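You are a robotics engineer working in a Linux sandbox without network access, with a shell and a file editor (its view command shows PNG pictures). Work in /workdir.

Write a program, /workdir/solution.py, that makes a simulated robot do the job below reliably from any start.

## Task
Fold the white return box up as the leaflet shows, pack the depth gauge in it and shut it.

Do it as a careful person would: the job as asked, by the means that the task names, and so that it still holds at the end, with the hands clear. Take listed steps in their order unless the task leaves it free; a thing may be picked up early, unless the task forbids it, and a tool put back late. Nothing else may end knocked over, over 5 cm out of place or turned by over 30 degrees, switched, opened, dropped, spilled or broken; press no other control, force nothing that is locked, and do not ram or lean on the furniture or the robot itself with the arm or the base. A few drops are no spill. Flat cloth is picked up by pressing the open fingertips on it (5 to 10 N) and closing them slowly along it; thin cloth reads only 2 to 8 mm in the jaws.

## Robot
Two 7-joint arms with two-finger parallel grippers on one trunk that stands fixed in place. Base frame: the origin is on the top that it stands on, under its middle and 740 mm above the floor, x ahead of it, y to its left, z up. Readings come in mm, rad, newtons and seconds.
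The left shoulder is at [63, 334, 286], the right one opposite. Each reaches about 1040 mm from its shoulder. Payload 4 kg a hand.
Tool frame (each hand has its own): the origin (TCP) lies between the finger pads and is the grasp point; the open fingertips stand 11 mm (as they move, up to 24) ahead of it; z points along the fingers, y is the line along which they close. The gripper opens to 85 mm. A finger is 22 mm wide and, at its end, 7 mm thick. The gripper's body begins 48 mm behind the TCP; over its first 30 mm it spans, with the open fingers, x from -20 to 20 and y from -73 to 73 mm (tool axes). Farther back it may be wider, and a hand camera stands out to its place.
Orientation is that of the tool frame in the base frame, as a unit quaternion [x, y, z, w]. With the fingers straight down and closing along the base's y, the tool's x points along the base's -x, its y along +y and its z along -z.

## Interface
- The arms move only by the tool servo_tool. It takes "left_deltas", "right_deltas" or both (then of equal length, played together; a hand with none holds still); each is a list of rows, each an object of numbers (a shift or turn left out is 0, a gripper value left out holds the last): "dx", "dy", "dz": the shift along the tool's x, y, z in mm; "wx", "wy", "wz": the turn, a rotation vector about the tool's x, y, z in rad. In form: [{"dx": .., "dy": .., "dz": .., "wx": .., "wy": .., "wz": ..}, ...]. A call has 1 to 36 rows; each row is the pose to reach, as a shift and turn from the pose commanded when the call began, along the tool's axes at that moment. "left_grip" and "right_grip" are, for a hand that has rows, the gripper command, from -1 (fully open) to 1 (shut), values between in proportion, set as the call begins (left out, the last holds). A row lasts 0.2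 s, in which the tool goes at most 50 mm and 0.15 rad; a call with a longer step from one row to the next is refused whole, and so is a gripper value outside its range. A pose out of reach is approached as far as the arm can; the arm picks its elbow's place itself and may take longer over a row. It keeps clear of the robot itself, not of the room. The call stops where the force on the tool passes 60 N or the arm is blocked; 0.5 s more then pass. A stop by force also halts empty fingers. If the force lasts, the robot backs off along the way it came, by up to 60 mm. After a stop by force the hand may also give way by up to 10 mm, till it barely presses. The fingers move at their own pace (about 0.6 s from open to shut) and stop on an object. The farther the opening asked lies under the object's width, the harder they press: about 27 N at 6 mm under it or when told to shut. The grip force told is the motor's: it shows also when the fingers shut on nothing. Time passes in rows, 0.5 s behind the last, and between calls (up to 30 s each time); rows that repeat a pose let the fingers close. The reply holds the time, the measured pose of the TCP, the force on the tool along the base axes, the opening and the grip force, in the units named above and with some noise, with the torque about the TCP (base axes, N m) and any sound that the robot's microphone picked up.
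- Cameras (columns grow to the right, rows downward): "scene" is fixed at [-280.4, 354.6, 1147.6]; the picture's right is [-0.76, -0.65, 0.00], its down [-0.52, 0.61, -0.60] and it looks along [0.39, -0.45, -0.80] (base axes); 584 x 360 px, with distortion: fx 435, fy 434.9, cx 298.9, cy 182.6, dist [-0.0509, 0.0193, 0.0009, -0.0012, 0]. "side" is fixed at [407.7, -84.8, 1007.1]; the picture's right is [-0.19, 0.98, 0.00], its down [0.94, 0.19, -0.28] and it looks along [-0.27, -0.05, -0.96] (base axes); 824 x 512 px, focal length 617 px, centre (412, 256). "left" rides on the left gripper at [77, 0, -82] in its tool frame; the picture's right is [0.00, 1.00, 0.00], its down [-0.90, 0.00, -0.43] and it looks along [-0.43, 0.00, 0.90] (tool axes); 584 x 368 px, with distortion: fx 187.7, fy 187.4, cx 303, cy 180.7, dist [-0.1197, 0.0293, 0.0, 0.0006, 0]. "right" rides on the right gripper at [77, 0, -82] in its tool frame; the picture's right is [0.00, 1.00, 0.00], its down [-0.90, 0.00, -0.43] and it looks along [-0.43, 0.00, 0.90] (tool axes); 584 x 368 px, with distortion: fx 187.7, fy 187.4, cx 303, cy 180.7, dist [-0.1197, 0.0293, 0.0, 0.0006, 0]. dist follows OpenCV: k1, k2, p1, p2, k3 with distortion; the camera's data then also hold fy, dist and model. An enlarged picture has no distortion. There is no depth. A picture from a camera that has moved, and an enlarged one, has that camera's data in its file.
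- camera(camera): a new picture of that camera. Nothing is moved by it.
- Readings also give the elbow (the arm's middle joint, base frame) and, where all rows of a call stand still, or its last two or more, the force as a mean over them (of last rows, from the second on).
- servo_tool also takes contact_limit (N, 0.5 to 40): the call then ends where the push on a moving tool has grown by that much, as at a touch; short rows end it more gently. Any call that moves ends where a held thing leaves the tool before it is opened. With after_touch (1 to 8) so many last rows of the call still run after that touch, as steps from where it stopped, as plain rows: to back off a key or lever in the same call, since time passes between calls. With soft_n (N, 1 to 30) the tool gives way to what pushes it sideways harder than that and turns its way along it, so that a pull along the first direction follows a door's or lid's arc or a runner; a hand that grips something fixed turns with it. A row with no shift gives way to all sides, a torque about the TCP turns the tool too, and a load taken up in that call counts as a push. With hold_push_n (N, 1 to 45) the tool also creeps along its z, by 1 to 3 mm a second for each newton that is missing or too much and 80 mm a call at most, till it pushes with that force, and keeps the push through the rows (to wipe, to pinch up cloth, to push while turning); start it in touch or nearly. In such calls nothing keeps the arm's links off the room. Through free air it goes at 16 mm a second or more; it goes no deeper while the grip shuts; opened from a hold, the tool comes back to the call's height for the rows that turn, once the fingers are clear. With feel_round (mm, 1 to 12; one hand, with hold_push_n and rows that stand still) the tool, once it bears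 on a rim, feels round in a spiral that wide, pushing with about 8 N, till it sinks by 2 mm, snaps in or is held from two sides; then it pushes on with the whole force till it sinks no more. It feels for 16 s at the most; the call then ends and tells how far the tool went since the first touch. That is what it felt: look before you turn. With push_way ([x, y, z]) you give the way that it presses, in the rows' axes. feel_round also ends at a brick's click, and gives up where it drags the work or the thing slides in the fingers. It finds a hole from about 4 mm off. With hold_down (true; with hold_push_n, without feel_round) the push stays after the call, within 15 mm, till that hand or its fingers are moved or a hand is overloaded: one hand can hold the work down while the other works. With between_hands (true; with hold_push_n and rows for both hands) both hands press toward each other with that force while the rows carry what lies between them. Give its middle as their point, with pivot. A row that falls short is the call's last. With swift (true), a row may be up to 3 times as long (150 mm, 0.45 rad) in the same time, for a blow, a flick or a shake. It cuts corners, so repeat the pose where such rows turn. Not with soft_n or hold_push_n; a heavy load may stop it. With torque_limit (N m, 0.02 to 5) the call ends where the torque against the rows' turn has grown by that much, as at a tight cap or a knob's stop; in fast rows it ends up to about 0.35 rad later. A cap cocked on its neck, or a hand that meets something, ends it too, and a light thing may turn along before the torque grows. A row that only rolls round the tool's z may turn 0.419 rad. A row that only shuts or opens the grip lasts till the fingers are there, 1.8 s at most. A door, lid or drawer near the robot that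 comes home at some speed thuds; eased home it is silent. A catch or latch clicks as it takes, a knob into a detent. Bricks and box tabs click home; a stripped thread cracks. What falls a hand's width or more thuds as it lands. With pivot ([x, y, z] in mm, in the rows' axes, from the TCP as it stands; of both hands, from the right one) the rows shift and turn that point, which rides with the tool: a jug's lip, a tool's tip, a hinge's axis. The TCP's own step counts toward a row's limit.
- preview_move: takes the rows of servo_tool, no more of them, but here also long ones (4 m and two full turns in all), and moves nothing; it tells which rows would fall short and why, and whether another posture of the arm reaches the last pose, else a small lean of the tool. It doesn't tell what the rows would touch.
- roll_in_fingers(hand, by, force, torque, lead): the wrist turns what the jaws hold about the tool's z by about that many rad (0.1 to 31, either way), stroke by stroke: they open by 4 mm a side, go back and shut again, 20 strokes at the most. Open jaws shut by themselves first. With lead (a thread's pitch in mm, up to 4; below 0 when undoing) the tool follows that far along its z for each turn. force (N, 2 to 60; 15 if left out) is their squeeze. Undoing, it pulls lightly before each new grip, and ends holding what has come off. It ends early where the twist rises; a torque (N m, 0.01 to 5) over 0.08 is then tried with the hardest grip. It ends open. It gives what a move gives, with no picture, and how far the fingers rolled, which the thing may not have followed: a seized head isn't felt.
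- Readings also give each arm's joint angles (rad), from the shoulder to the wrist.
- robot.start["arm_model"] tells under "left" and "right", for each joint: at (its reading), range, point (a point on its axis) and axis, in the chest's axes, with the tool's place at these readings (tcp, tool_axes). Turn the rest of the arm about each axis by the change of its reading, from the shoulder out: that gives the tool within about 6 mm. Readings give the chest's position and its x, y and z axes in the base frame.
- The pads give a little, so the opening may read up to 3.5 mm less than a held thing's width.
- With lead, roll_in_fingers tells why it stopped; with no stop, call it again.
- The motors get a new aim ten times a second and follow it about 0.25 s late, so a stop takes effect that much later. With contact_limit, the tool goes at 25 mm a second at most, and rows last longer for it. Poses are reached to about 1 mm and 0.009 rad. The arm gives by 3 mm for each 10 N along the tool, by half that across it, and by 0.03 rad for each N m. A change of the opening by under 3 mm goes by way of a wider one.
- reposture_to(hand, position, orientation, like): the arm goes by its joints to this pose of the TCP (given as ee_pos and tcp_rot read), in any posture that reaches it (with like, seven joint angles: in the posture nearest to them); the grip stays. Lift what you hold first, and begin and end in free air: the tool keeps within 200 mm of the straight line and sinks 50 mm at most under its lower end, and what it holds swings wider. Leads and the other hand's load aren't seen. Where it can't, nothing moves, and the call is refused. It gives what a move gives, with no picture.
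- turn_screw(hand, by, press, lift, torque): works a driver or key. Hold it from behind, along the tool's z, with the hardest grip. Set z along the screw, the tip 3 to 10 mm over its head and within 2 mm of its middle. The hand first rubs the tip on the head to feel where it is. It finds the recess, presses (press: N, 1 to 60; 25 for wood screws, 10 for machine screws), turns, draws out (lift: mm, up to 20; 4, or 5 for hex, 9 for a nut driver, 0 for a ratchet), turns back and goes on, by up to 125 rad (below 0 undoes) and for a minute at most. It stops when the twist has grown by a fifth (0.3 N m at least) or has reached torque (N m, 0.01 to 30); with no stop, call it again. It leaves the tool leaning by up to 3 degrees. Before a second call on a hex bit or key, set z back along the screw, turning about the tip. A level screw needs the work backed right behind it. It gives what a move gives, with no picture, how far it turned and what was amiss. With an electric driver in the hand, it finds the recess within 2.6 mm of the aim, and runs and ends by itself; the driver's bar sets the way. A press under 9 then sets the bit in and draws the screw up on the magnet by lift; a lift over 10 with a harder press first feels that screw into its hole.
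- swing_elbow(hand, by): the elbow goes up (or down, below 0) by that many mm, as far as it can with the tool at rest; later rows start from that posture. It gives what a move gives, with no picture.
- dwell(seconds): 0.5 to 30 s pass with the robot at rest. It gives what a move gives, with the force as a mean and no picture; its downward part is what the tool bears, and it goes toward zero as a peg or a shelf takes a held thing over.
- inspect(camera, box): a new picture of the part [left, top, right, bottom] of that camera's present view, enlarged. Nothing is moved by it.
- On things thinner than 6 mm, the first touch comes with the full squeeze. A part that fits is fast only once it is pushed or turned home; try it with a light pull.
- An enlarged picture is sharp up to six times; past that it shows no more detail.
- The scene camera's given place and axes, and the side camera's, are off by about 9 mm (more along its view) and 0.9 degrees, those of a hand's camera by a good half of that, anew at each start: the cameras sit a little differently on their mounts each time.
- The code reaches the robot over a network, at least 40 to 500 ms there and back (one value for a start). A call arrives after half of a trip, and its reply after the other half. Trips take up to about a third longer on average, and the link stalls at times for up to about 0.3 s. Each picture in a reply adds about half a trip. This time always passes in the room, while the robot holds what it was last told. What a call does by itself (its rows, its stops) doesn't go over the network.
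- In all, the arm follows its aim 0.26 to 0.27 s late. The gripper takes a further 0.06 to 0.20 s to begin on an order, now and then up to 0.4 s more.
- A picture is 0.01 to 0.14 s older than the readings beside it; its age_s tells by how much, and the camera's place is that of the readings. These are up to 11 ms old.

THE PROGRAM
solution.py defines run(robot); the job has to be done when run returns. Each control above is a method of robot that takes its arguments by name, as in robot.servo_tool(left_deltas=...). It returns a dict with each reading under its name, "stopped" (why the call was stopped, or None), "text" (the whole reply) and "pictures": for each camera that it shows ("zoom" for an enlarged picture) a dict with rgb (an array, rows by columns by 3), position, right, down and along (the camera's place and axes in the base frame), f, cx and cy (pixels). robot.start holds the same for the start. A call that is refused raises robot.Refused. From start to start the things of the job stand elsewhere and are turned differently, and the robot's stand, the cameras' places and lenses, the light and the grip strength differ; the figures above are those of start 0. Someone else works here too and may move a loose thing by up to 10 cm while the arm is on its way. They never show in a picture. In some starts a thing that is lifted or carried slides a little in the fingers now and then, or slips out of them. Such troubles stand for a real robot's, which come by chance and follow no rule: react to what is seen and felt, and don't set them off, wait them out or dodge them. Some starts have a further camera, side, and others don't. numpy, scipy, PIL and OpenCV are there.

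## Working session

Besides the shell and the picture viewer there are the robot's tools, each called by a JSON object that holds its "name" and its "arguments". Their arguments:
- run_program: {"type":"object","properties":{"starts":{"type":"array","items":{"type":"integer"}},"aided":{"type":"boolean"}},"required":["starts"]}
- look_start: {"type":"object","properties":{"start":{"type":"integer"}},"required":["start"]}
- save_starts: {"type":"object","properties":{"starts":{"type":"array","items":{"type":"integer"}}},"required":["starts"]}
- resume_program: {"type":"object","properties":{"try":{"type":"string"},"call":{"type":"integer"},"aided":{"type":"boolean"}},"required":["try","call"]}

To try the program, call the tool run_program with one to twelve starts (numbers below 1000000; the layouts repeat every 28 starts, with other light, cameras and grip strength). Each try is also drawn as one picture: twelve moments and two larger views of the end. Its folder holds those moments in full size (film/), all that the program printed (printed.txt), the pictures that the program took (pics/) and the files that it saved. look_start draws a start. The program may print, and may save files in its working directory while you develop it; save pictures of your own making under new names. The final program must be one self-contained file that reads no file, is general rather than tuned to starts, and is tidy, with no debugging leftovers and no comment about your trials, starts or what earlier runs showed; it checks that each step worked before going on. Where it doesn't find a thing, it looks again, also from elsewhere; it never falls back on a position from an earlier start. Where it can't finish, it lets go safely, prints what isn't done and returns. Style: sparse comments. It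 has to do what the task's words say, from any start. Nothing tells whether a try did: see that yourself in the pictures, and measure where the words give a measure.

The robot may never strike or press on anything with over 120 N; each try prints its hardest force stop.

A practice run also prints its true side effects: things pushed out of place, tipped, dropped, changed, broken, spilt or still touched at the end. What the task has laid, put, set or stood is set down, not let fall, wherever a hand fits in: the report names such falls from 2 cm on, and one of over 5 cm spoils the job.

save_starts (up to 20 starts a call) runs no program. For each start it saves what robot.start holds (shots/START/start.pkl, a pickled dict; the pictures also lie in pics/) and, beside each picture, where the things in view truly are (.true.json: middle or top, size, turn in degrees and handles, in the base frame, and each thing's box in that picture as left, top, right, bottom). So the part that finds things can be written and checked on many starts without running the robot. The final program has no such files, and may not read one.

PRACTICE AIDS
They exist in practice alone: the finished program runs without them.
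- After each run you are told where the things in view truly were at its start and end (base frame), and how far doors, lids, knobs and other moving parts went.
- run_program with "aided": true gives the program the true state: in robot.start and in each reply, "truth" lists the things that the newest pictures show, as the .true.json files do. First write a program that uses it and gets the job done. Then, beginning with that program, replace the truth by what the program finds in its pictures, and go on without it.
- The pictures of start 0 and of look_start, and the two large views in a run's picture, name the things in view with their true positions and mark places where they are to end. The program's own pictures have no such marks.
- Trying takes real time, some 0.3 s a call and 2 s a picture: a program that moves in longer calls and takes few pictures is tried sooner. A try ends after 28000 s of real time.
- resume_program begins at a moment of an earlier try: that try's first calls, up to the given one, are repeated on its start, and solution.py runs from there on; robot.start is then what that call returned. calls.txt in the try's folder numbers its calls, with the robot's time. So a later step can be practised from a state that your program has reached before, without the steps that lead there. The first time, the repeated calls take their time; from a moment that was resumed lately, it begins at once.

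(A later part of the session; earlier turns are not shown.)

{"name": "resume_program", "arguments": {"try": "060_start2", "call": 437, "aided": true}}

```text
start 2: the program ran to its end; ended at 1106 s after 17 calls; force stops 1, the hardest at 63 N; side effects: none; picture: runs/061_start2/film.png
truly, at the start (base frame, mm): white return box middle [101.0, -92.0, 2.0], turned 57.0 degrees; depth gauge middle [252.0, 84.0, 10.0], turned -45.0 degrees; white return box inside top [100.0, -91.0, 3.0], turned 57.0 degrees; white return box right front ear middle [225.0, -53.0, 2.0], turned to -0.0 degrees (shut 90.0, open 0.0)
truly, at the end (base frame, mm): white return box middle [432.0, 111.0, 2.0], turned 48.0 degrees; depth gauge middle [301.0, 501.0, 10.0], turned 0.0 degrees; white return box inside top [431.0, 113.0, 3.0], turned 48.0 degrees; white return box left back ear middle [305.0, 89.0, 2.0], turned to 0.7 degrees (shut 90.0, open 0.0); white return box left side middle [365.0, 36.0, 2.0], turned to 0.2 degrees (shut 90.0, open 0.0); white return box left lid wing middle [252.0, 149.0, 2.0], turned to 0.1 degrees (shut 90.0, open 0.0); white return box left front ear middle [427.0, -19.0, 2.0], turned to 0.4 degrees (shut 90.0, open 0.0); white return box back wall middle [371.0, 165.0, 2.0], turned to 0.0 degrees (shut 90.0, open 0.0); white return box right side middle [499.0, 187.0, 2.0], turned to 0.0 degrees (shut 90.0, open 0.0); white return box lid middle [315.0, 216.0, 2.0], turned to -0.0 degrees (shut 90.0, open 0.0); white return box front wall middle [493.0, 58.0, 2.0], turned to 0.1 degrees (shut 90.0, open 0.0); white return box right front ear middle [561.0, 132.0, 2.0], turned to 0.5 degrees (shut 90.0, open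 0.0); white return box right back ear middle [439.0, 240.0, 2.0], turned to 1.1 degrees (shut 90.0, open 0.0); white return box wall top middle [510.0, 42.0, 2.0], turned to 0.0 degrees (shut 90.0, open 0.0); white return box inner wall middle [527.0, 27.0, 2.0], turned to 0.0 degrees (shut 90.0, open 0.0); white return box lid flap middle [261.0, 263.0, 2.0], turned to 0.0 degrees (shut 90.0, open 0.0)
truly, parts that move: white return box right front ear turns from 90 (shut) to 0 (open) degrees: -0 at the start, -0 to 0.7 on the way, 0.5 at the end; white return box inner wall turns from 90 (shut) to 0 (open) degrees: 0 at the start, 0 to 0 on the way, 0 at the end; white return box wall top turns from 90 (shut) to 0 (open) degrees: -0 at the start, -0 to 0.1 on the way, 0 at the end; white return box front wall turns from 90 (shut) to 0 (open) degrees: -0 at the start, -0 to 0.2 on the way, 0.1 at the end; white return box left front ear turns from 90 (shut) to 0 (open) degrees: -0 at the start, -0 to 0.5 on the way, 0.4 at the end; white return box right side turns from 90 (shut) to 0 (open) degrees: 0 at the start, 0 to 1.1 on the way, 0 at the end; white return box right lid wing turns from 90 (shut) to 0 (open) degrees: 0 at the start, 0 to 0.2 on the way, 0.2 at the end; white return box back wall turns from 90 (shut) to 0 (open) degrees: -0 at the start, -0 to 0.4 on the way, 0 at the end
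  L0 FAILED [ 32.2  29.8 -16.9] lfe 83/0 inn 90/0 top 82/0 fro 90/0 ls 86/0 rfe 90/0 lbe 85/1 rs 88/0 bac 44/0 
  L1 FAILED [ 32.2  29.8 -16.9] lfe 83/0 inn 90/0 top 82/0 fro 90/0 ls 86/0 rfe 90/0 lbe 85/1 rs 88/0 bac 44/0 
  L2 FAILED [ 32.2  29.8 -16.9] lfe 83/0 inn 90/0 top 82/0 fro 90/0 ls 86/0 rfe 90/0 lbe 85/1 rs 88/0 bac 44/0 rbe 84/1 lid 16/-0 rw 64/0 lw 59/0 
  L3 FAILED [ 32.2  29.8 -16.9] lfe 83/0 inn 90/0 top 82/0 fro 90/0 ls 86/0 rfe 90/0 lbe 85/1 rs 88/0 bac 44/0 rbe 84/1 lid 16/-0 rw 64/0 lw 59/0 fla 71/0 
  L4 FAILED [ 32.2  29.8 -16.9] lfe 83/0 inn 90/0 top 82/0 fro 90/0 ls 86/0 rfe 90/0 lbe 85/1 rs 88/0 bac 44/0 rbe 84/1 lid 16/-0 rw 64/0 lw 59/0 fla 71/0 
Stopped: the box was lost from sight. Not done: left side, right side, left ears, right ears, crease of the top, front wall, inner wall, crease of the left wing, crease of the right wing, crease of the flap, lid off the table, back wall, depth gauge, wings, flap and lid.
real 64 cpu 9 elbows 2 [72.7 36.9  1.8]
```

```bash
cd /workdir; ls; wc -l src/*.py; cat mk.sh; cat src/a_base.py
```

```text
an1.py
cam.py
dev
dv.py
e1.py
e10.py
e11.py
e2.py
e3.py
e4.py
e5.py
e6.py
e7.py
e8.py
e9.py
ed.py
ev.py
fit_hh.py
fit_hh2.py
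hh.pkl
lay.py
mb.py
mk.sh
mkres.py
mock.py
mont.py
mv.py
pics
pics.py
runs
shots
solution.py
src
src_bak0
src_bak1
start0
t1.py
t2.py
t3.py
t4.py
t5.py
t6.py
v
x_probe.py
  263 src/a_base.py
  100 src/b_card.py
  296 src/c_eyes.py
  241 src/d_plan.py
  352 src/e_steps.py
  371 src/f_job.py
   91 src/z_debug.py
 1714 total
cd /workdir; cat src/[a-f]_*.py src/z_debug.py > solution.py; echo "CHEAT = ${1:-False}" >> solution.py; python3 -c "import solution"; date
"""Fold the white return box, pack the depth gauge in it and shut it.

Lengths are mm, angles degrees, forces N. The box frame has its origin under the middle of the
floor panel, X toward the right side and Y toward the lid.
"""
import itertools
import re
from contextlib import suppress

import cv2
import numpy as np
from scipy import ndimage
from scipy.spatial.transform import Rotation

HANDS = ('left', 'right')
OTHER = {'left': 'right', 'right': 'left'}
OUTWARD = {'left': 1, 'right': -1}


class Setback(Exception):
    """A step did not work and may be tried again."""


class GiveUp(Exception):
    """The job cannot be finished."""


# ---------------------------------------------------------------- geometry

def vec(*v):
    return np.array(v, float)


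def norm(v):
    return np.sqrt(np.einsum('...i,...i->...', v, v))


def unit(v):
    return v / np.maximum(norm(v), 1e-9)[..., None]


def cs(deg):
    return np.cos(np.radians(deg)), np.sin(np.radians(deg))


def wrap(deg):
    return (deg + 180) % 360 - 180


def bearing(v):
    return np.degrees(np.arctan2(v[..., 1], v[..., 0]))


def rot(v):
    return Rotation.from_rotvec(v).as_matrix()


def rot_log(R):
    return Rotation.from_matrix(R).as_rotvec()


def rot_z(deg):
    c, s = cs(np.asarray(deg, float))
    o = np.zeros_like(c)
    return np.stack([c, -s, o, s, c, o, o, o, o + 1], -1).reshape(c.shape + (3, 3))


def tool(heading, lean=(0, 0)):
    """Fingers down, the camera toward heading, the hand leaning toward +x and +y by lean."""
    z = unit(vec(-np.tan(np.radians(lean[0])), -np.tan(np.radians(lean[1])), -1))
    x = vec(*cs(heading), 0)
    x = unit(x - z * (x @ z))
    return np.stack([x, np.cross(z, x), z], 1)


def finger_reach(opening):
    return 24.1 - 55 * (1 - np.sqrt(1 - ((opening / 2 - 5) / 57.15) ** 2))


def tip_at(point, R, offset=(0, 0, 24)):
    """The tool pose that puts the given point of the fingers on point."""
    return np.asarray(point, float) - R @ vec(*offset), R


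def finger(point, heading, lean=(0, 0)):
    return tip_at(point, tool(heading, lean))


def raised(pose, dz):
    return pose[0] + vec(0, 0, dz), pose[1]


def above(pose, z):
    return raised(pose, max(0, z - pose[0][2]))


def stacked(poses):
    return np.array([p for p, _ in poses]), np.array([R for _, R in poses])


def place_points(place, points):
    return points @ np.swapaxes(rot_z(place[..., 2]), -1, -2) + (place * vec(1, 1, 0))[..., None, :]


def place_pose(place, pose):
    """A pose in the box frame, seen from the base; place is (x, y, yaw), or an array of them."""
    B = rot_z(place[..., 2])
    return B @ pose[0] + place * vec(1, 1, 0), B @ pose[1]


def box_pose(place, pose):
    B = rot_z(place[2]).T
    return B @ (pose[0] - place * vec(1, 1, 0)), B @ pose[1]


# ---------------------------------------------------------------- arms

UPPER_ARM, FOREARM, WRIST = 420.8, 314.3, 309.5
HAND_BALLS = vec((0, 0, 5, 20), (0, 42, -45, 30), (0, -42, -45, 30), (0, 0, -100, 45), (77, 0, -90, 33),
                 (-55, 0, -115, 28), (0, 0, -170, 45), (0, 0, -240, 45), (0, 0, -WRIST, 52))
FOOT, MAST = 47, 22
FOOT_HEIGHTS = vec(110, 340, 340)


class Arms:
    def __init__(self, robot):
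        self.robot = robot
        self.state = robot.start
        chest = vec(*robot.start['chest position'])
        self.shoulder = {}
        for h in HANDS:
            points = robot.start['arm_model'][h]['point']
            self.shoulder[h] = chest + vec(*points[0][:2], points[1][2])
        self.feet = vec((0, 0), *(s[:2] for s in self.shoulder.values()))
        self.aim = {h: self.pose(h) for h in HANDS}
        self.opening = {h: 85 for h in HANDS}
        self.heard = ''

    def note(self, reply):
        if 'left_ee_pos' in reply:
            self.state = reply
        return reply

    def pose(self, h):
        return vec(*self.state[h + '_ee_pos']), Rotation.from_quat(self.state[h + '_tcp_rot']).as_matrix()

    def force(self, h):
        return vec(*self.state.get(h + '_mean force', self.state[h + '_contact_force']))

    def gap(self, h):
        return self.state[h + '_opening']

    def dwell(self, seconds):
        self.note(self.robot.dwell(seconds=seconds))

    def deltas(self, h, poses):
        p0, R0 = self.aim[h]
        return [dict(zip(('dx', 'dy', 'dz', 'wx', 'wy', 'wz'), map(float, (*R0.T @ (p - p0), *rot_log(R0.T @ R)))))
                for p, R in poses]

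    def move(self, paths, step=45, turn=0.14, hold=0, grip=None, laden=False, **options):
        """Play the hands' lists of poses together; raises Setback where they are stopped or fall short."""
        count = max(map(len, paths.values()))
        paths = {h: [self.aim[h]] + p + p[-1:] * (count - len(p)) for h, p in paths.items()}
        rows = {h: [] for h in paths}
        for i in range(count):
            legs = {h: (p[i + 1][0] - p[i][0], rot_log(p[i][1].T @ p[i + 1][1])) for h, p in paths.items()}
            n = int(np.ceil(max(max(norm(d) / step, norm(w) / turn, 1e-3) for d, w in legs.values())))
            for h, (d, w) in legs.items():
                rows[h] += [(paths[h][i][0] + d * k / n, paths[h][i][1] @ rot(w * k / n)) for k in range(1, n + 1)]
        for h in rows:
            rows[h] += rows[h][-1:] * hold
        self.opening.update(grip or {})
        total = len(next(iter(rows.values())))
        for part in np.array_split(np.arange(total), -(-total // 36)):
            args = dict(options)
            for h in rows:
                args[h + '_deltas'] = self.deltas(h, [rows[h][k] for k in part])
                args[h + '_grip'] = float(np.clip(1 - self.opening[h] / 42.5, -1, 1))
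            reply = self.note(self.robot.servo_tool(**args))
            self.heard += reply.get('heard') or ''
            self.aim.update({h: rows[h][part[-1]] for h in rows})
            if reply['stopped'] or 'out of reach' in reply['text']:
                wanted, rest = dict(self.aim), re.search(r'row (\d+).*left the tool', reply['stopped'] or '')
                self.settle(*HANDS)
                if laden or not rest:
                    raise Setback(reply['stopped'] or 'a pose was out of reach')
                # Card that slips from between the fingers ends a call too, and relaxes both arms.
                rest = {h: rows[h][part[0] + int(rest[1]):] or rows[h][-1:] for h in rows}
                return self.move({h: rest.get(h, [wanted[h]]) for h in HANDS}, step, turn, 2, **options)

    def settle(self, *hands):
        """In free air, take the measured pose as the commanded one."""
        for h in hands:
            self.aim[h] = self.pose(h)

    def balls(self, h, p, R):
        """Spheres (centres, radii) that cover the hand and the arm, with the elbow up."""
        hand = p[..., None, :] + HAND_BALLS[:, :3] @ np.swapaxes(R, -1, -2)
        S, wrist = self.shoulder[h], hand[..., -1, :]
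        span = np.clip(norm(wrist - S), 150, 730)[..., None]
        u = unit(wrist - S)
        along = (UPPER_ARM ** 2 - FOREARM ** 2 + span ** 2) / (2 * span)
        elbow = S + u * along + unit(vec(0, 0, 1) - u * u[..., 2:]) * np.sqrt(np.maximum(UPPER_ARM ** 2 - along ** 2, 0))
        links = [wrist + (elbow - wrist) * t for t in (.25, .5, .75, 1)] + [elbow + (S - elbow) * t for t in (.25, .5, .75, 1)]
        return np.concatenate([hand, np.stack(links, -2)], -2), np.r_[HAND_BALLS[:, 3], [50] * 8]

    def lift_elbow(self, h):
        """The elbow drifts aside as the arm works; put it back on top."""
        drift = self.balls(h, *self.pose(h))[0][12] - self.state[h + '_elbow']
        if norm(drift) > 45 and drift[2] > 2:
            with suppress(self.robot.Refused):
                self.note(self.robot.swing_elbow(hand=h, by=float(drift[2] + 3)))
            self.settle(h)

    def roll(self, h, p, R):
        """The camera's heading round the tool, counted from the way the arm reaches out."""
        x, z = R[..., 0], R[..., 2]
        level = x - (z - vec(0, 0, 1)) * x[..., 2:] / (z[..., 2:] - 1)
        return wrap(bearing(level) - bearing(p - z * WRIST - self.shoulder[h]))

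    def ease(self, h, p, R, centres, radii):
        """How far (about mm) a pose is from the arm's limits and the robot's own feet."""
        wrist, elbow = centres[..., 8, :], centres[..., 12, :]
        span = norm(wrist - self.shoulder[h])
        bend = np.degrees(np.arccos(np.clip(np.sum(unit(wrist - elbow) * R[..., 2], -1), -1, 1)))
        beside = norm(centres[..., :13, None, :2] - self.feet)
        feet = np.maximum(beside - FOOT, centres[..., :13, None, 2] - FOOT_HEIGHTS).min(-1)
        pillars = np.minimum(feet, beside[..., 0] - MAST) - radii[:13] - 8
        return np.min([span - 252, 710 - span, 2.5 * (113 - bend), 1.5 * (172 - abs(self.roll(h, p, R))), pillars.min(-1)], 0)

    def apart(self, poses, skip=0):
        """The clearance between the two arms; skip leaves out so many spheres of both hands."""
        (a, ra), (b, rb) = (self.balls(h, *poses[h]) for h in HANDS)
        gaps = norm(a[..., :, None, :] - b[..., None, :, :]) - ra[:, None] - rb
        gaps[..., :skip, :skip] = 1e3
        return gaps.min((-1, -2))

    def swing(self, h, start, goal, count, bulge=0):
        """Poses along an arc round the shoulder that never rolls the wrist through its stop."""
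        S, ends = self.shoulder[h], []
        for p, R in (start, goal):
            lean = np.cross(vec(0, 0, -1), R[:, 2])
            lean = unit(lean) * np.arcsin(min(1, norm(lean)))
            heading = bearing(rot(-lean) @ R[:, 0])
            out = bearing(p - R[:, 2] * WRIST - S)
            ends.append(vec(norm((p - S)[:2]), bearing(p - S), p[2], *lean[:2], out + wrap(heading - out)))
        poses = []
        for t in np.linspace(0, 1, count + 1)[1:]:
            r, a, z, lx, ly, heading = ends[0] + (ends[1] - ends[0]) * t
            poses.append((vec(*(S[:2] + (r + bulge * np.sin(np.pi * t)) * vec(*cs(a))), z), rot(vec(lx, ly, 0)) @ tool(heading)))
        return poses

    def straighten(self, h, pose):
        """Take the pose in the plain posture with the elbow up."""
        side = -OUTWARD[h]
        out, roll = np.radians(bearing(pose[0] - self.shoulder[h])), np.radians(self.roll(h, *pose))
        try:
            self.note(self.robot.reposture_to(hand=h, position=pose[0].tolist(), like=[side * out, .2, 0, 1.5, 0, 1.4, side * roll],
                                              orientation=Rotation.from_matrix(pose[1]).as_quat().tolist()))
        except self.robot.Refused:
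            self.move({h: self.swing(h, self.aim[h], pose, 8)}, hold=2)
        self.settle(h)
```

```bash
cd /workdir; cat src/b_card.py src/d_plan.py
```

```text
# ---------------------------------------------------------------- the card

CARD = 3.0
HALF_X, HALF_Y, WALL = 81.5, 61.5, 39.0
EAR_Y, TOP_Y, INNER_Y, INNER_END = 58.2, 100.5, 107.4, 145.5
LID_Y, FLAP_Y, WING_X, WING = 101.0, 213.7, 77.2, 30.5
BACK = LID_Y - HALF_Y
SIDES = {-1: 'left', 1: 'right'}
GAUGE = vec(92, 52, 19)
SQUARE = 96  # no hinge stays bent farther than this


def panels():
    """name: (parent, outline when flat); the first edge of an outline is its hinge."""
    def across(*half):
        return [(-half[0][0], half[0][1]), *half, *[(-x, y) for x, y in half[:0:-1]]]

    table = {
        'floor': (None, across((HALF_X, -HALF_Y), (HALF_X, HALF_Y))),
        'front': ('floor', across((HALF_X, -HALF_Y), (HALF_X, -TOP_Y))),
        'top': ('front', across((79.5, -TOP_Y), (79.5, -INNER_Y))),
        'inner': ('top', across((79.5, -INNER_Y), (76, -INNER_END))),
        'back': ('floor', across((HALF_X, HALF_Y), (HALF_X, LID_Y))),
        'lid': ('back', across((WING_X, LID_Y), (WING_X, FLAP_Y))),
        'flap': ('lid', across((72.5, FLAP_Y), (61, 244.7))),
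    }
    right = {
        'side': ('floor', [(HALF_X, -EAR_Y), (HALF_X, EAR_Y), (120.5, EAR_Y), (120.5, -EAR_Y)]),
        'front ear': ('side', [(84, -EAR_Y), (119, -EAR_Y), (119, -89), (108.7, -108.8), (84, -108.8)]),
        'back ear': ('side', [(84, EAR_Y), (119, EAR_Y), (119, 85), (108.7, 105.3), (84, 105.3)]),
        'wing': ('lid', [(WING_X, 107), (WING_X, 208), (107.7, 196.3), (107.7, 142.5), (100.5, 125), (88, 112)]),
    }
    for sx, side in SIDES.items():
        for name, (parent, outline) in right.items():
            table[f'{side} {name}'] = (f'{side} side' if parent == 'side' else parent, [(sx * x, y) for x, y in outline])
    return {name: (parent, vec(*outline)) for name, (parent, outline) in table.items()}


class Card:
    """The blank as hinged slabs, with points along their rims to match with pictures."""

    def __init__(self):
        self.panels = panels()
        self.names = list(self.panels)
        self.slabs, self.axes, rim = [], [], []
        for i, (name, (parent, outline)) in enumerate(self.panels.items()):
            ends = np.roll(outline, -1, 0)
            ways = unit(ends - outline)
            out = ways[:, ::-1] * vec(1, -1)
            out *= np.sign(np.sum(out * (outline - outline.mean(0)), 1))[:, None]
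            hinges = [o[:2] for n, (p, o) in self.panels.items() if p == name or (n == name and parent)]
            folded = [any(abs((h - a) @ o).max() < 0.1 for h in hinges) for a, o in zip(outline, out)]
            self.slabs.append((np.r_[np.c_[out, np.zeros(len(out))], [(0, 0, 1), (0, 0, -1)]],
                               np.r_[np.sum(out * outline, 1), CARD, 0], np.r_[folded, 1, 1]))
            self.axes.append(np.cross(vec(*-out[0], 0), vec(0, 0, 1)))
            for a, b, way in zip(outline, ends, ways):
                count = int(norm(b - a) / 6)
                rim += [(i, *(a + (b - a) * (k + .5) / count), z, *way, 0) for k in range(count) for z in (0, CARD)]
        rim = vec(*rim)
        self.owner, self.rim, self.ways = rim[:, 0].astype(int), rim[:, 1:4], rim[:, 4:]

    def hanging_on(self, hinge):
        return [self.names.index(hinge)] + [i for n, (parent, _) in self.panels.items() if parent == hinge for i in self.hanging_on(n)]

    def frames(self, place, folds):
        """Each panel's turn and shift from the flat blank to the base frame."""
        done = {None: (rot_z(place[2]), vec(*place[:2], 0))}
        for (name, (parent, outline)), axis in zip(self.panels.items(), self.axes):
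            R, t = done[parent]
            Q, hinge = rot(axis * np.radians(folds.get(name, 0))), vec(*outline[0], CARD / 2)
            done[name] = R @ Q, t + R @ (hinge - Q @ hinge)
        return np.array([done[n][0] for n in self.names]), np.array([done[n][1] for n in self.names])

    def rim_points(self, frames, pick):
        R, t = (f[self.owner[pick]] for f in frames)
        return np.einsum('nij,nj->ni', R, self.rim[pick]) + t, np.einsum('nij,nj->ni', R, self.ways[pick])

    def outline(self, place, folds):
        return self.rim_points(self.frames(place, folds), slice(None, None, 10))[0]

    def shadow(self, place, folds):
        """Points on the table under the card."""
        patch = ground(place, (280, 280), 8)
        return patch[np.isfinite(self.cast(self.frames(place, folds), vec(*place[:2], 5000), patch)[0])]

    def cast(self, frames, eye, targets):
        """Along rays from the eye: the share of the way to the first panel, and whether it is white there."""
        rays = np.ascontiguousarray((targets - eye).reshape(-1, 3).T, 'f4')
        depth, white = np.full(rays.shape[1], np.inf), np.zeros(rays.shape[1])
        for (normals, offsets, colour), R, t in zip(self.slabs, *frames):
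            normals = normals @ R.T
            rate = normals.astype('f4') @ rays
            reach = (offsets + normals @ (t - eye)).astype('f4')[:, None] / np.where(rate == 0, 1e-9, rate)
            entries = np.where(rate < 0, reach, -np.inf)
            entry = entries.max(0)
            hit = (entry < np.where(rate >= 0, reach, np.inf).min(0)) & (entry > 0) & (entry < depth)
            depth[hit], white[hit] = entry[hit], colour[entries[:, hit].argmax(0)]
        return depth.reshape(targets.shape[:-1]), white.reshape(targets.shape[:-1])


# ---------------------------------------------------------------- planning

HOVER, GRASP_Z, CARRY_Z, OVER_WALL_Z = 215, 22, 34, 71


def walls(folds):
    """The points of standing walls that a hand can pinch, with the hand's heading."""
    sides = [(84 * sx, 0, 90) for sx, side in SIDES.items() if folds.get(f'{side} side', 0) > 65]
    return [(x, -58, 0) for x in (0, -35, 35) if folds.get('front', 0) > 75] + sides


def handles(folds):
    """Poses that slide the box, by a wall or else by pressing on a panel, and the least radius that they can turn it on."""
    panels = (0, 0, 0, 150), (0, 0, 90, 150), (0, 157, 0, 140), (0, 157, 90, 140), (101, 0, 0, 60), (-101, 0, 0, 60), (0, -126, 90, 80), (0, 229, 90, 60)
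    return ([(finger((x, y, 14), heading + k), 0) for x, y, heading in walls(folds) for k in (0, 180)] or
            [(tip_at((x, y, CARD), tool(heading + k), (0, 0, finger_reach(85))), radius) for x, y, heading, radius in panels for k in (0, 180)])


def gauge_pose(place, z, lean):
    """The hand on the gauge at (x, y, heading), leaning along its length."""
    return vec(*place[:2], z + abs(lean) / 7), rot_z(place[2]) @ tool(0, (lean, 0))


def penalty(room):
    return np.clip(15 - room, 0, None) / 2 + 4 * np.clip(-room, 0, 20)


def nearest(grid, place):
    offset = grid - place
    return np.unravel_index((norm(offset[..., :2]) + 2 * abs(wrap(offset[..., 2]))).argmin(), grid.shape[:3])


def distances(toll, start):
    """What it costs to get from the start to each cell of a grid over x, y and turn."""
    far, strides = np.full(toll.shape, np.inf), norm(ground((0, 0), (1, 1), 1)[:, :, None] + np.outer((-1, 0, 1), (0, 0, 1)))
    far[start] = 0
    for _ in range(max(toll.shape) + 15):
        around = np.pad(np.pad(far, ((0, 0), (0, 0), (1, 1)), 'wrap'), ((1, 1), (1, 1), (0, 0)), 'edge')
        far = np.minimum(far, ndimage.grey_erosion(around, structure=-strides)[1:-1, 1:-1, 1:-1] + toll)
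    return far


def course(grid, far, goal):
    cells = [goal]
    while True:
        near = [(i, j, k % far.shape[2]) for i, j, k in np.array(cells[0]) + list(itertools.product((0, -1, 1), repeat=3))
                if 0 <= i < far.shape[0] and 0 <= j < far.shape[1]]
        at = min(near, key=lambda n: far[n])
        if not 0 < far[at] < far[cells[0]]:
            return np.array([grid[n] for n in cells])
        cells.insert(0, at)


class Stance:
    """One way to do a step: poses in the box frame that the working and the holding hand must reach."""

    def __init__(self, work, hold, way=None):
        self.work, self.hold, self.way = work, hold, way


class Planner:
    """Chooses where the box lies for each step, how it gets there, and how the hands travel."""
    AMPLE = 30

    def __init__(self, arms, card, table):
        self.arms, self.card, self.table, self.tolls = arms, card, table, {}
        self.grid = np.stack(np.meshgrid(np.arange(80., 661, 20), np.arange(-560., 561, 20), np.arange(0., 360, 10),
                                         indexing='ij'), -1)

    def room(self, h, pose):
        centres, radii = self.arms.balls(h, *pose)
        return np.minimum(self.arms.ease(h, *pose, centres, radii), (self.table.clearance(centres[..., :12, :]) - radii[:12]).min(-1))

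    def box_room(self, places, folds):
        borne = place_points(places, vec((70, -50, 0), (-70, -50, 0), (50, 90, 0), (-50, 90, 0)))
        room = np.minimum(self.table.inside(borne).min(-1), self.AMPLE)
        live = room > -20
        points = place_points(places[live], self.card.outline(vec(0, 0, 0), folds))
        feet = norm(points[..., None, :2] - self.arms.feet).min(-1) - FOOT - 3
        feet = np.where(points[..., 2] > 2 * CARD, feet, np.maximum(feet + 15, 15 + feet / 10))
        room[live] = np.minimum(room[live], np.minimum(feet, self.table.clearance(points) - 5).min(-1))
        return room

    def step_room(self, places, step, least=-40):
        """The best margin that the step has at each place, and the index of the choice that gives it."""
        base = np.minimum(self.box_room(places, step.before), self.box_room(places, step.after))
        base = np.minimum(base, self.table.inside(place_points(places, step.borne)).min(-1))
        if step.sequel:
            base = np.minimum(base, self.step_room(places, step.sequel, least)[0])
        best, choice = np.full(len(places), float(least)), np.zeros(len(places), int)
        for index, (h, stance) in enumerate(step.choices):
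            room, g = base - 0.3 * index, OTHER[h]
            tests = [{g: p} for p in stance.hold] + [{h: p} for p in stance.work]
            tests += [{k: above(p[0], HOVER)} for k, p in ((h, stance.work), (g, stance.hold)) if p]
            tests += [{h: a, g: b} for a, b in zip(stance.work, stance.hold + stance.hold[-1:] * len(stance.work))]
            tests += [{h: above(stance.work[0], HOVER), g: above(b, z)} for b in stance.hold[:1] for z in (0, HOVER)]
            for test in tests:
                live = room > best
                poses = {k: place_pose(places[live], p) for k, p in test.items()}
                margin = self.arms.apart(poses, skip=8) if len(poses) == 2 else self.room(*poses.popitem())
                room[live] = np.minimum(room[live], margin)
            choice[room > best] = index
            best = np.maximum(best, room)
        return best, choice

    def handle_room(self, h, places, handle, radius):
        pose = place_pose(places, handle)
        room = np.minimum(self.room(h, pose), self.room(h, place_pose(places, above(handle, HOVER))) + 5)
        return np.minimum(room, self.table.inside(pose[0]) - 55) if radius else room

    def toll(self, folds):
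        """How awkward it is to slide the box through each place of the grid."""
        key = (*(folds.get(n, 0) > 30 for n in ('left front ear', 'flap', 'back')), *walls(folds))
        if key not in self.tolls:
            room = self.box_room(self.grid, folds)
            places, reach = self.grid[room > -20], np.full(np.sum(room > -20), -60.)
            for (handle, radius), h in itertools.product(handles(folds), HANDS):
                live = reach < 15
                reach[live] = np.maximum(reach[live], self.handle_room(h, places[live], handle, radius))
            room[room > -20] = np.minimum(room[room > -20], reach)
            self.tolls[key] = penalty(room)
        return self.tolls[key]

    def goal(self, place, steps):
        """The grid's index of a place that suits the first step, and as many of the next as may be."""
        toll = self.toll(steps[0].before)
        far = distances(toll, nearest(self.grid, place))
        cells = np.random.default_rng(0).permutation(np.flatnonzero(toll < 7))
        for count in (4000, 30000):
            cells_tried = cells[:count]
            places = self.grid.reshape(-1, 3)[cells_tried]
            room = self.step_room(places, steps[0], -15)[0]
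            if np.sum(room > 18) >= 10:
                break
        worth = 3 * np.minimum(room, 18) + 0.3 * room - 0.4 * far.flat[cells_tried]
        for step in steps[1:]:
            live = room > 8
            room[live] = np.minimum(room[live], self.step_room(places[live], step, 8)[0])
            worth += 8 * np.clip((room - 8) / 12, 0, 1)
        return np.unravel_index(cells_tried[worth.argmax()], far.shape)

    def box_course(self, place, folds, goal):
        return course(self.grid, distances(self.toll(folds), nearest(self.grid, place)), goal)

    def hop(self, place, folds, places):
        """The longest straight slide along the places that one hand can make: hand, handle and line."""
        options = []
        for k, goal in enumerate(places):
            change = vec(*(goal - place)[:2], wrap(goal[2] - place[2]))
            line = place + np.linspace(0, 1, 16)[:, None] * change
            if k and (norm(change[:2]) > 230 or abs(change[2]) > 130):
                break
            loss = min(self.box_room(np.r_[[place], places[:k + 1]], folds).min(), 10) - self.box_room(line, folds).min()
            for (handle, radius), h in itertools.product(handles(folds), HANDS):
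                room = self.handle_room(h, line, handle, radius).min()
                slip = radius * np.radians(abs(change[2])) - norm(np.diff(place_pose(line, handle)[0], axis=0)).sum()
                options.append((k + 2 * min(room, 5) + min(room, 40) / 50 - 2 * max(0, loss - 4) - max(0, slip) / 4, h, handle, line))
        return max(options, key=lambda o: o[0])[1:]

    def grasps(self, h, gauge, rim):
        """The ways to take the gauge, as (room, flip, lean)."""
        for flip, lean in itertools.product((0, 180), (0, 15, -15, 30, -30)):
            poses = stacked([gauge_pose(gauge + (0, 0, flip), z, lean) for z in (GRASP_Z, HOVER)])
            yield min(self.room(h, poses).min(), self.off_card(h, poses, rim)), flip, lean

    def off_card(self, h, poses, rim):
        centres, radii = self.arms.balls(h, *poses)
        return (norm(centres[:, 1:7, None] - rim) - radii[1:7, None]).min()

    def takers(self, gauge, rim):
        room = {h: max(self.grasps(h, gauge, rim))[0] for h in HANDS}
        return [h for h in HANDS if room[h] >= min(10, max(room.values()))]

    def carry(self, gauge, rim, ends):
        """A low way for the gauge to the best of the ends (x, y, heading): the hand, its lean, and (x, y, heading, z) along it."""
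        spots, options = ground((250, 0), (500, 800), 20, CARRY_Z)[:, :, None], []
        gap = lambda points, others: norm(points[..., None, :2] - others[:, :2]).min(-1, initial=1e3)
        free = np.minimum(gap(spots, rim[rim[:, 2] > 47]) - 100, gap(spots, self.arms.feet) - FOOT - 60)
        near_wall = lambda points: gap(points, rim[rim[:, 2] > 8]) < 80
        risk = 4 * (self.table.inside(spots) < 25) + near_wall(spots)
        for h in self.takers(gauge, rim):
            S, grasps = self.arms.shoulder[h], list(self.grasps(h, gauge, rim))
            far = distances(risk + penalty(np.minimum(free, self.room(h, (spots, rot_z(bearing(spots - S)) @ tool(0))))), nearest(spots, gauge))
            for rank, end in enumerate(ends):
                cell = nearest(spots, end)
                track = np.r_[[gauge], course(spots, far, cell)[:-1], [end]]
                heights = np.where(near_wall(track), OVER_WALL_Z, CARRY_Z)
                for room, flip, lean in sorted(grasps, key=lambda g: abs(g[2]) / 4 - min(g[0], 25))[:5]:
                    headings = vec(gauge[2] + flip, end[2])
                    rolls = wrap(headings - bearing(track[[0, -1]] - S))
                    track[:, 2] = bearing(track - S) + np.interp(range(len(track)), (0, max(1, len(track) - 6)), rolls)
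                    poses = stacked([gauge_pose(p, z, lean) for p, z in zip(track, heights)] + [gauge_pose(end, HOVER, lean)])
                    room = min(25, room, self.room(h, poses).min(), self.off_card(h, poses, rim) + 10)
                    cost = far[cell] / 6 + abs(rolls[1] - rolls[0]) / 60 + rank / 10 + abs(lean) / 5
                    options.append((room + min(room, 0) - cost, h, lean, np.c_[track, heights]))
        return max(options, key=lambda o: o[0])[1:]

    def parking(self, gauge, places):
        """Places for the gauge well away from these places of the box."""
        spots = ground((250, 0), (350, 700), 50, GRASP_Z).reshape(-1, 3)
        room = np.min([norm(spots[:, None, :2] - places[:, :2]).min(1) - 330, self.table.inside(spots) - 50,
                       self.table.clearance(spots) - 110, norm(spots[:, None, :2] - self.arms.feet).min(1) - FOOT - 110], 0)
        reach = np.max([self.room(h, (spots, rot_z(bearing(spots - S)) @ tool(0))) for h, S in self.arms.shoulder.items()], 0)
        room = np.minimum(np.minimum(room, 3 * reach), 40)
        spots = sorted(spots[room > room.max() - 20], key=lambda spot: norm(spot[:2] - gauge[:2]))
        return [vec(*spot[:2], heading) for spot in spots[::1 + len(spots) // 12] for heading in (-90, 0, 90)]

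    def aside(self, h, others):
        """A pose for the hand, clear of the other hand's poses."""
        S, options = self.arms.shoulder[h], []
        for r, a, z in itertools.product((320, 420), range(-105, 106, 15), (HOVER + 30, 360)):
            pose = vec(*(S[:2] + r * vec(*cs(a))), z), tool(a)
            room = min(2 * self.room(h, pose), self.arms.apart({h: (pose[0][None], pose[1][None]), OTHER[h]: others}).min(), 70)
            options.append((room - 0.03 * norm(pose[0] - self.arms.aim[h][0]), pose))
        return max(options, key=lambda o: o[0])[1]

    def routes(self, goals, then):
        """Moves that bring the hands to their goals; then holds poses that one of them takes afterwards."""
        def route(h, start, goal, height):
            start = above(start, height)
            arcs = [[start, *self.arms.swing(h, start, above(goal, height), 14, bulge), goal] for bulge in (0, 60, -60, 120)]
            return max(arcs, key=lambda arc: min(self.room(h, stacked(arc[2:-2])).min(), 10))

        plans = [[goals]] + [[{h: goals[h]}, {g: goals[g]}] for h, g in itertools.permutations(goals, 2)]
        for h, g in ((h, OTHER[h]) for h in goals):
            swept = stacked(route(h, self.arms.aim[h], goals[h], HOVER) + then.get(h, []))
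            plans.append([{g: self.aside(g, swept)}, {h: goals[h]}] + [{g: goals[g]} for _ in {g} & set(goals)])
        options = []
        for plan, height in itertools.product(plans, (HOVER, 280, 345)):
            now, legs, room = dict(self.arms.aim), [], 25
            for leg in plan:
                legs.append({h: route(h, now[h], goal, height) for h, goal in leg.items()})
                poses = {h: stacked(legs[-1].get(h, [now[h]])) for h in HANDS}
                room = min(room, self.arms.apart(poses).min(), *(self.room(h, poses[h]).min() + 10 for h in leg))
                now.update(leg)
            for h, later in then.items():
                room = min(room, self.arms.apart({h: stacked(later), OTHER[h]: stacked([now[OTHER[h]]])}).min())
            options.append((room - len(plan) - height / 100, legs))
        return max(options, key=lambda o: o[0])[1]
```

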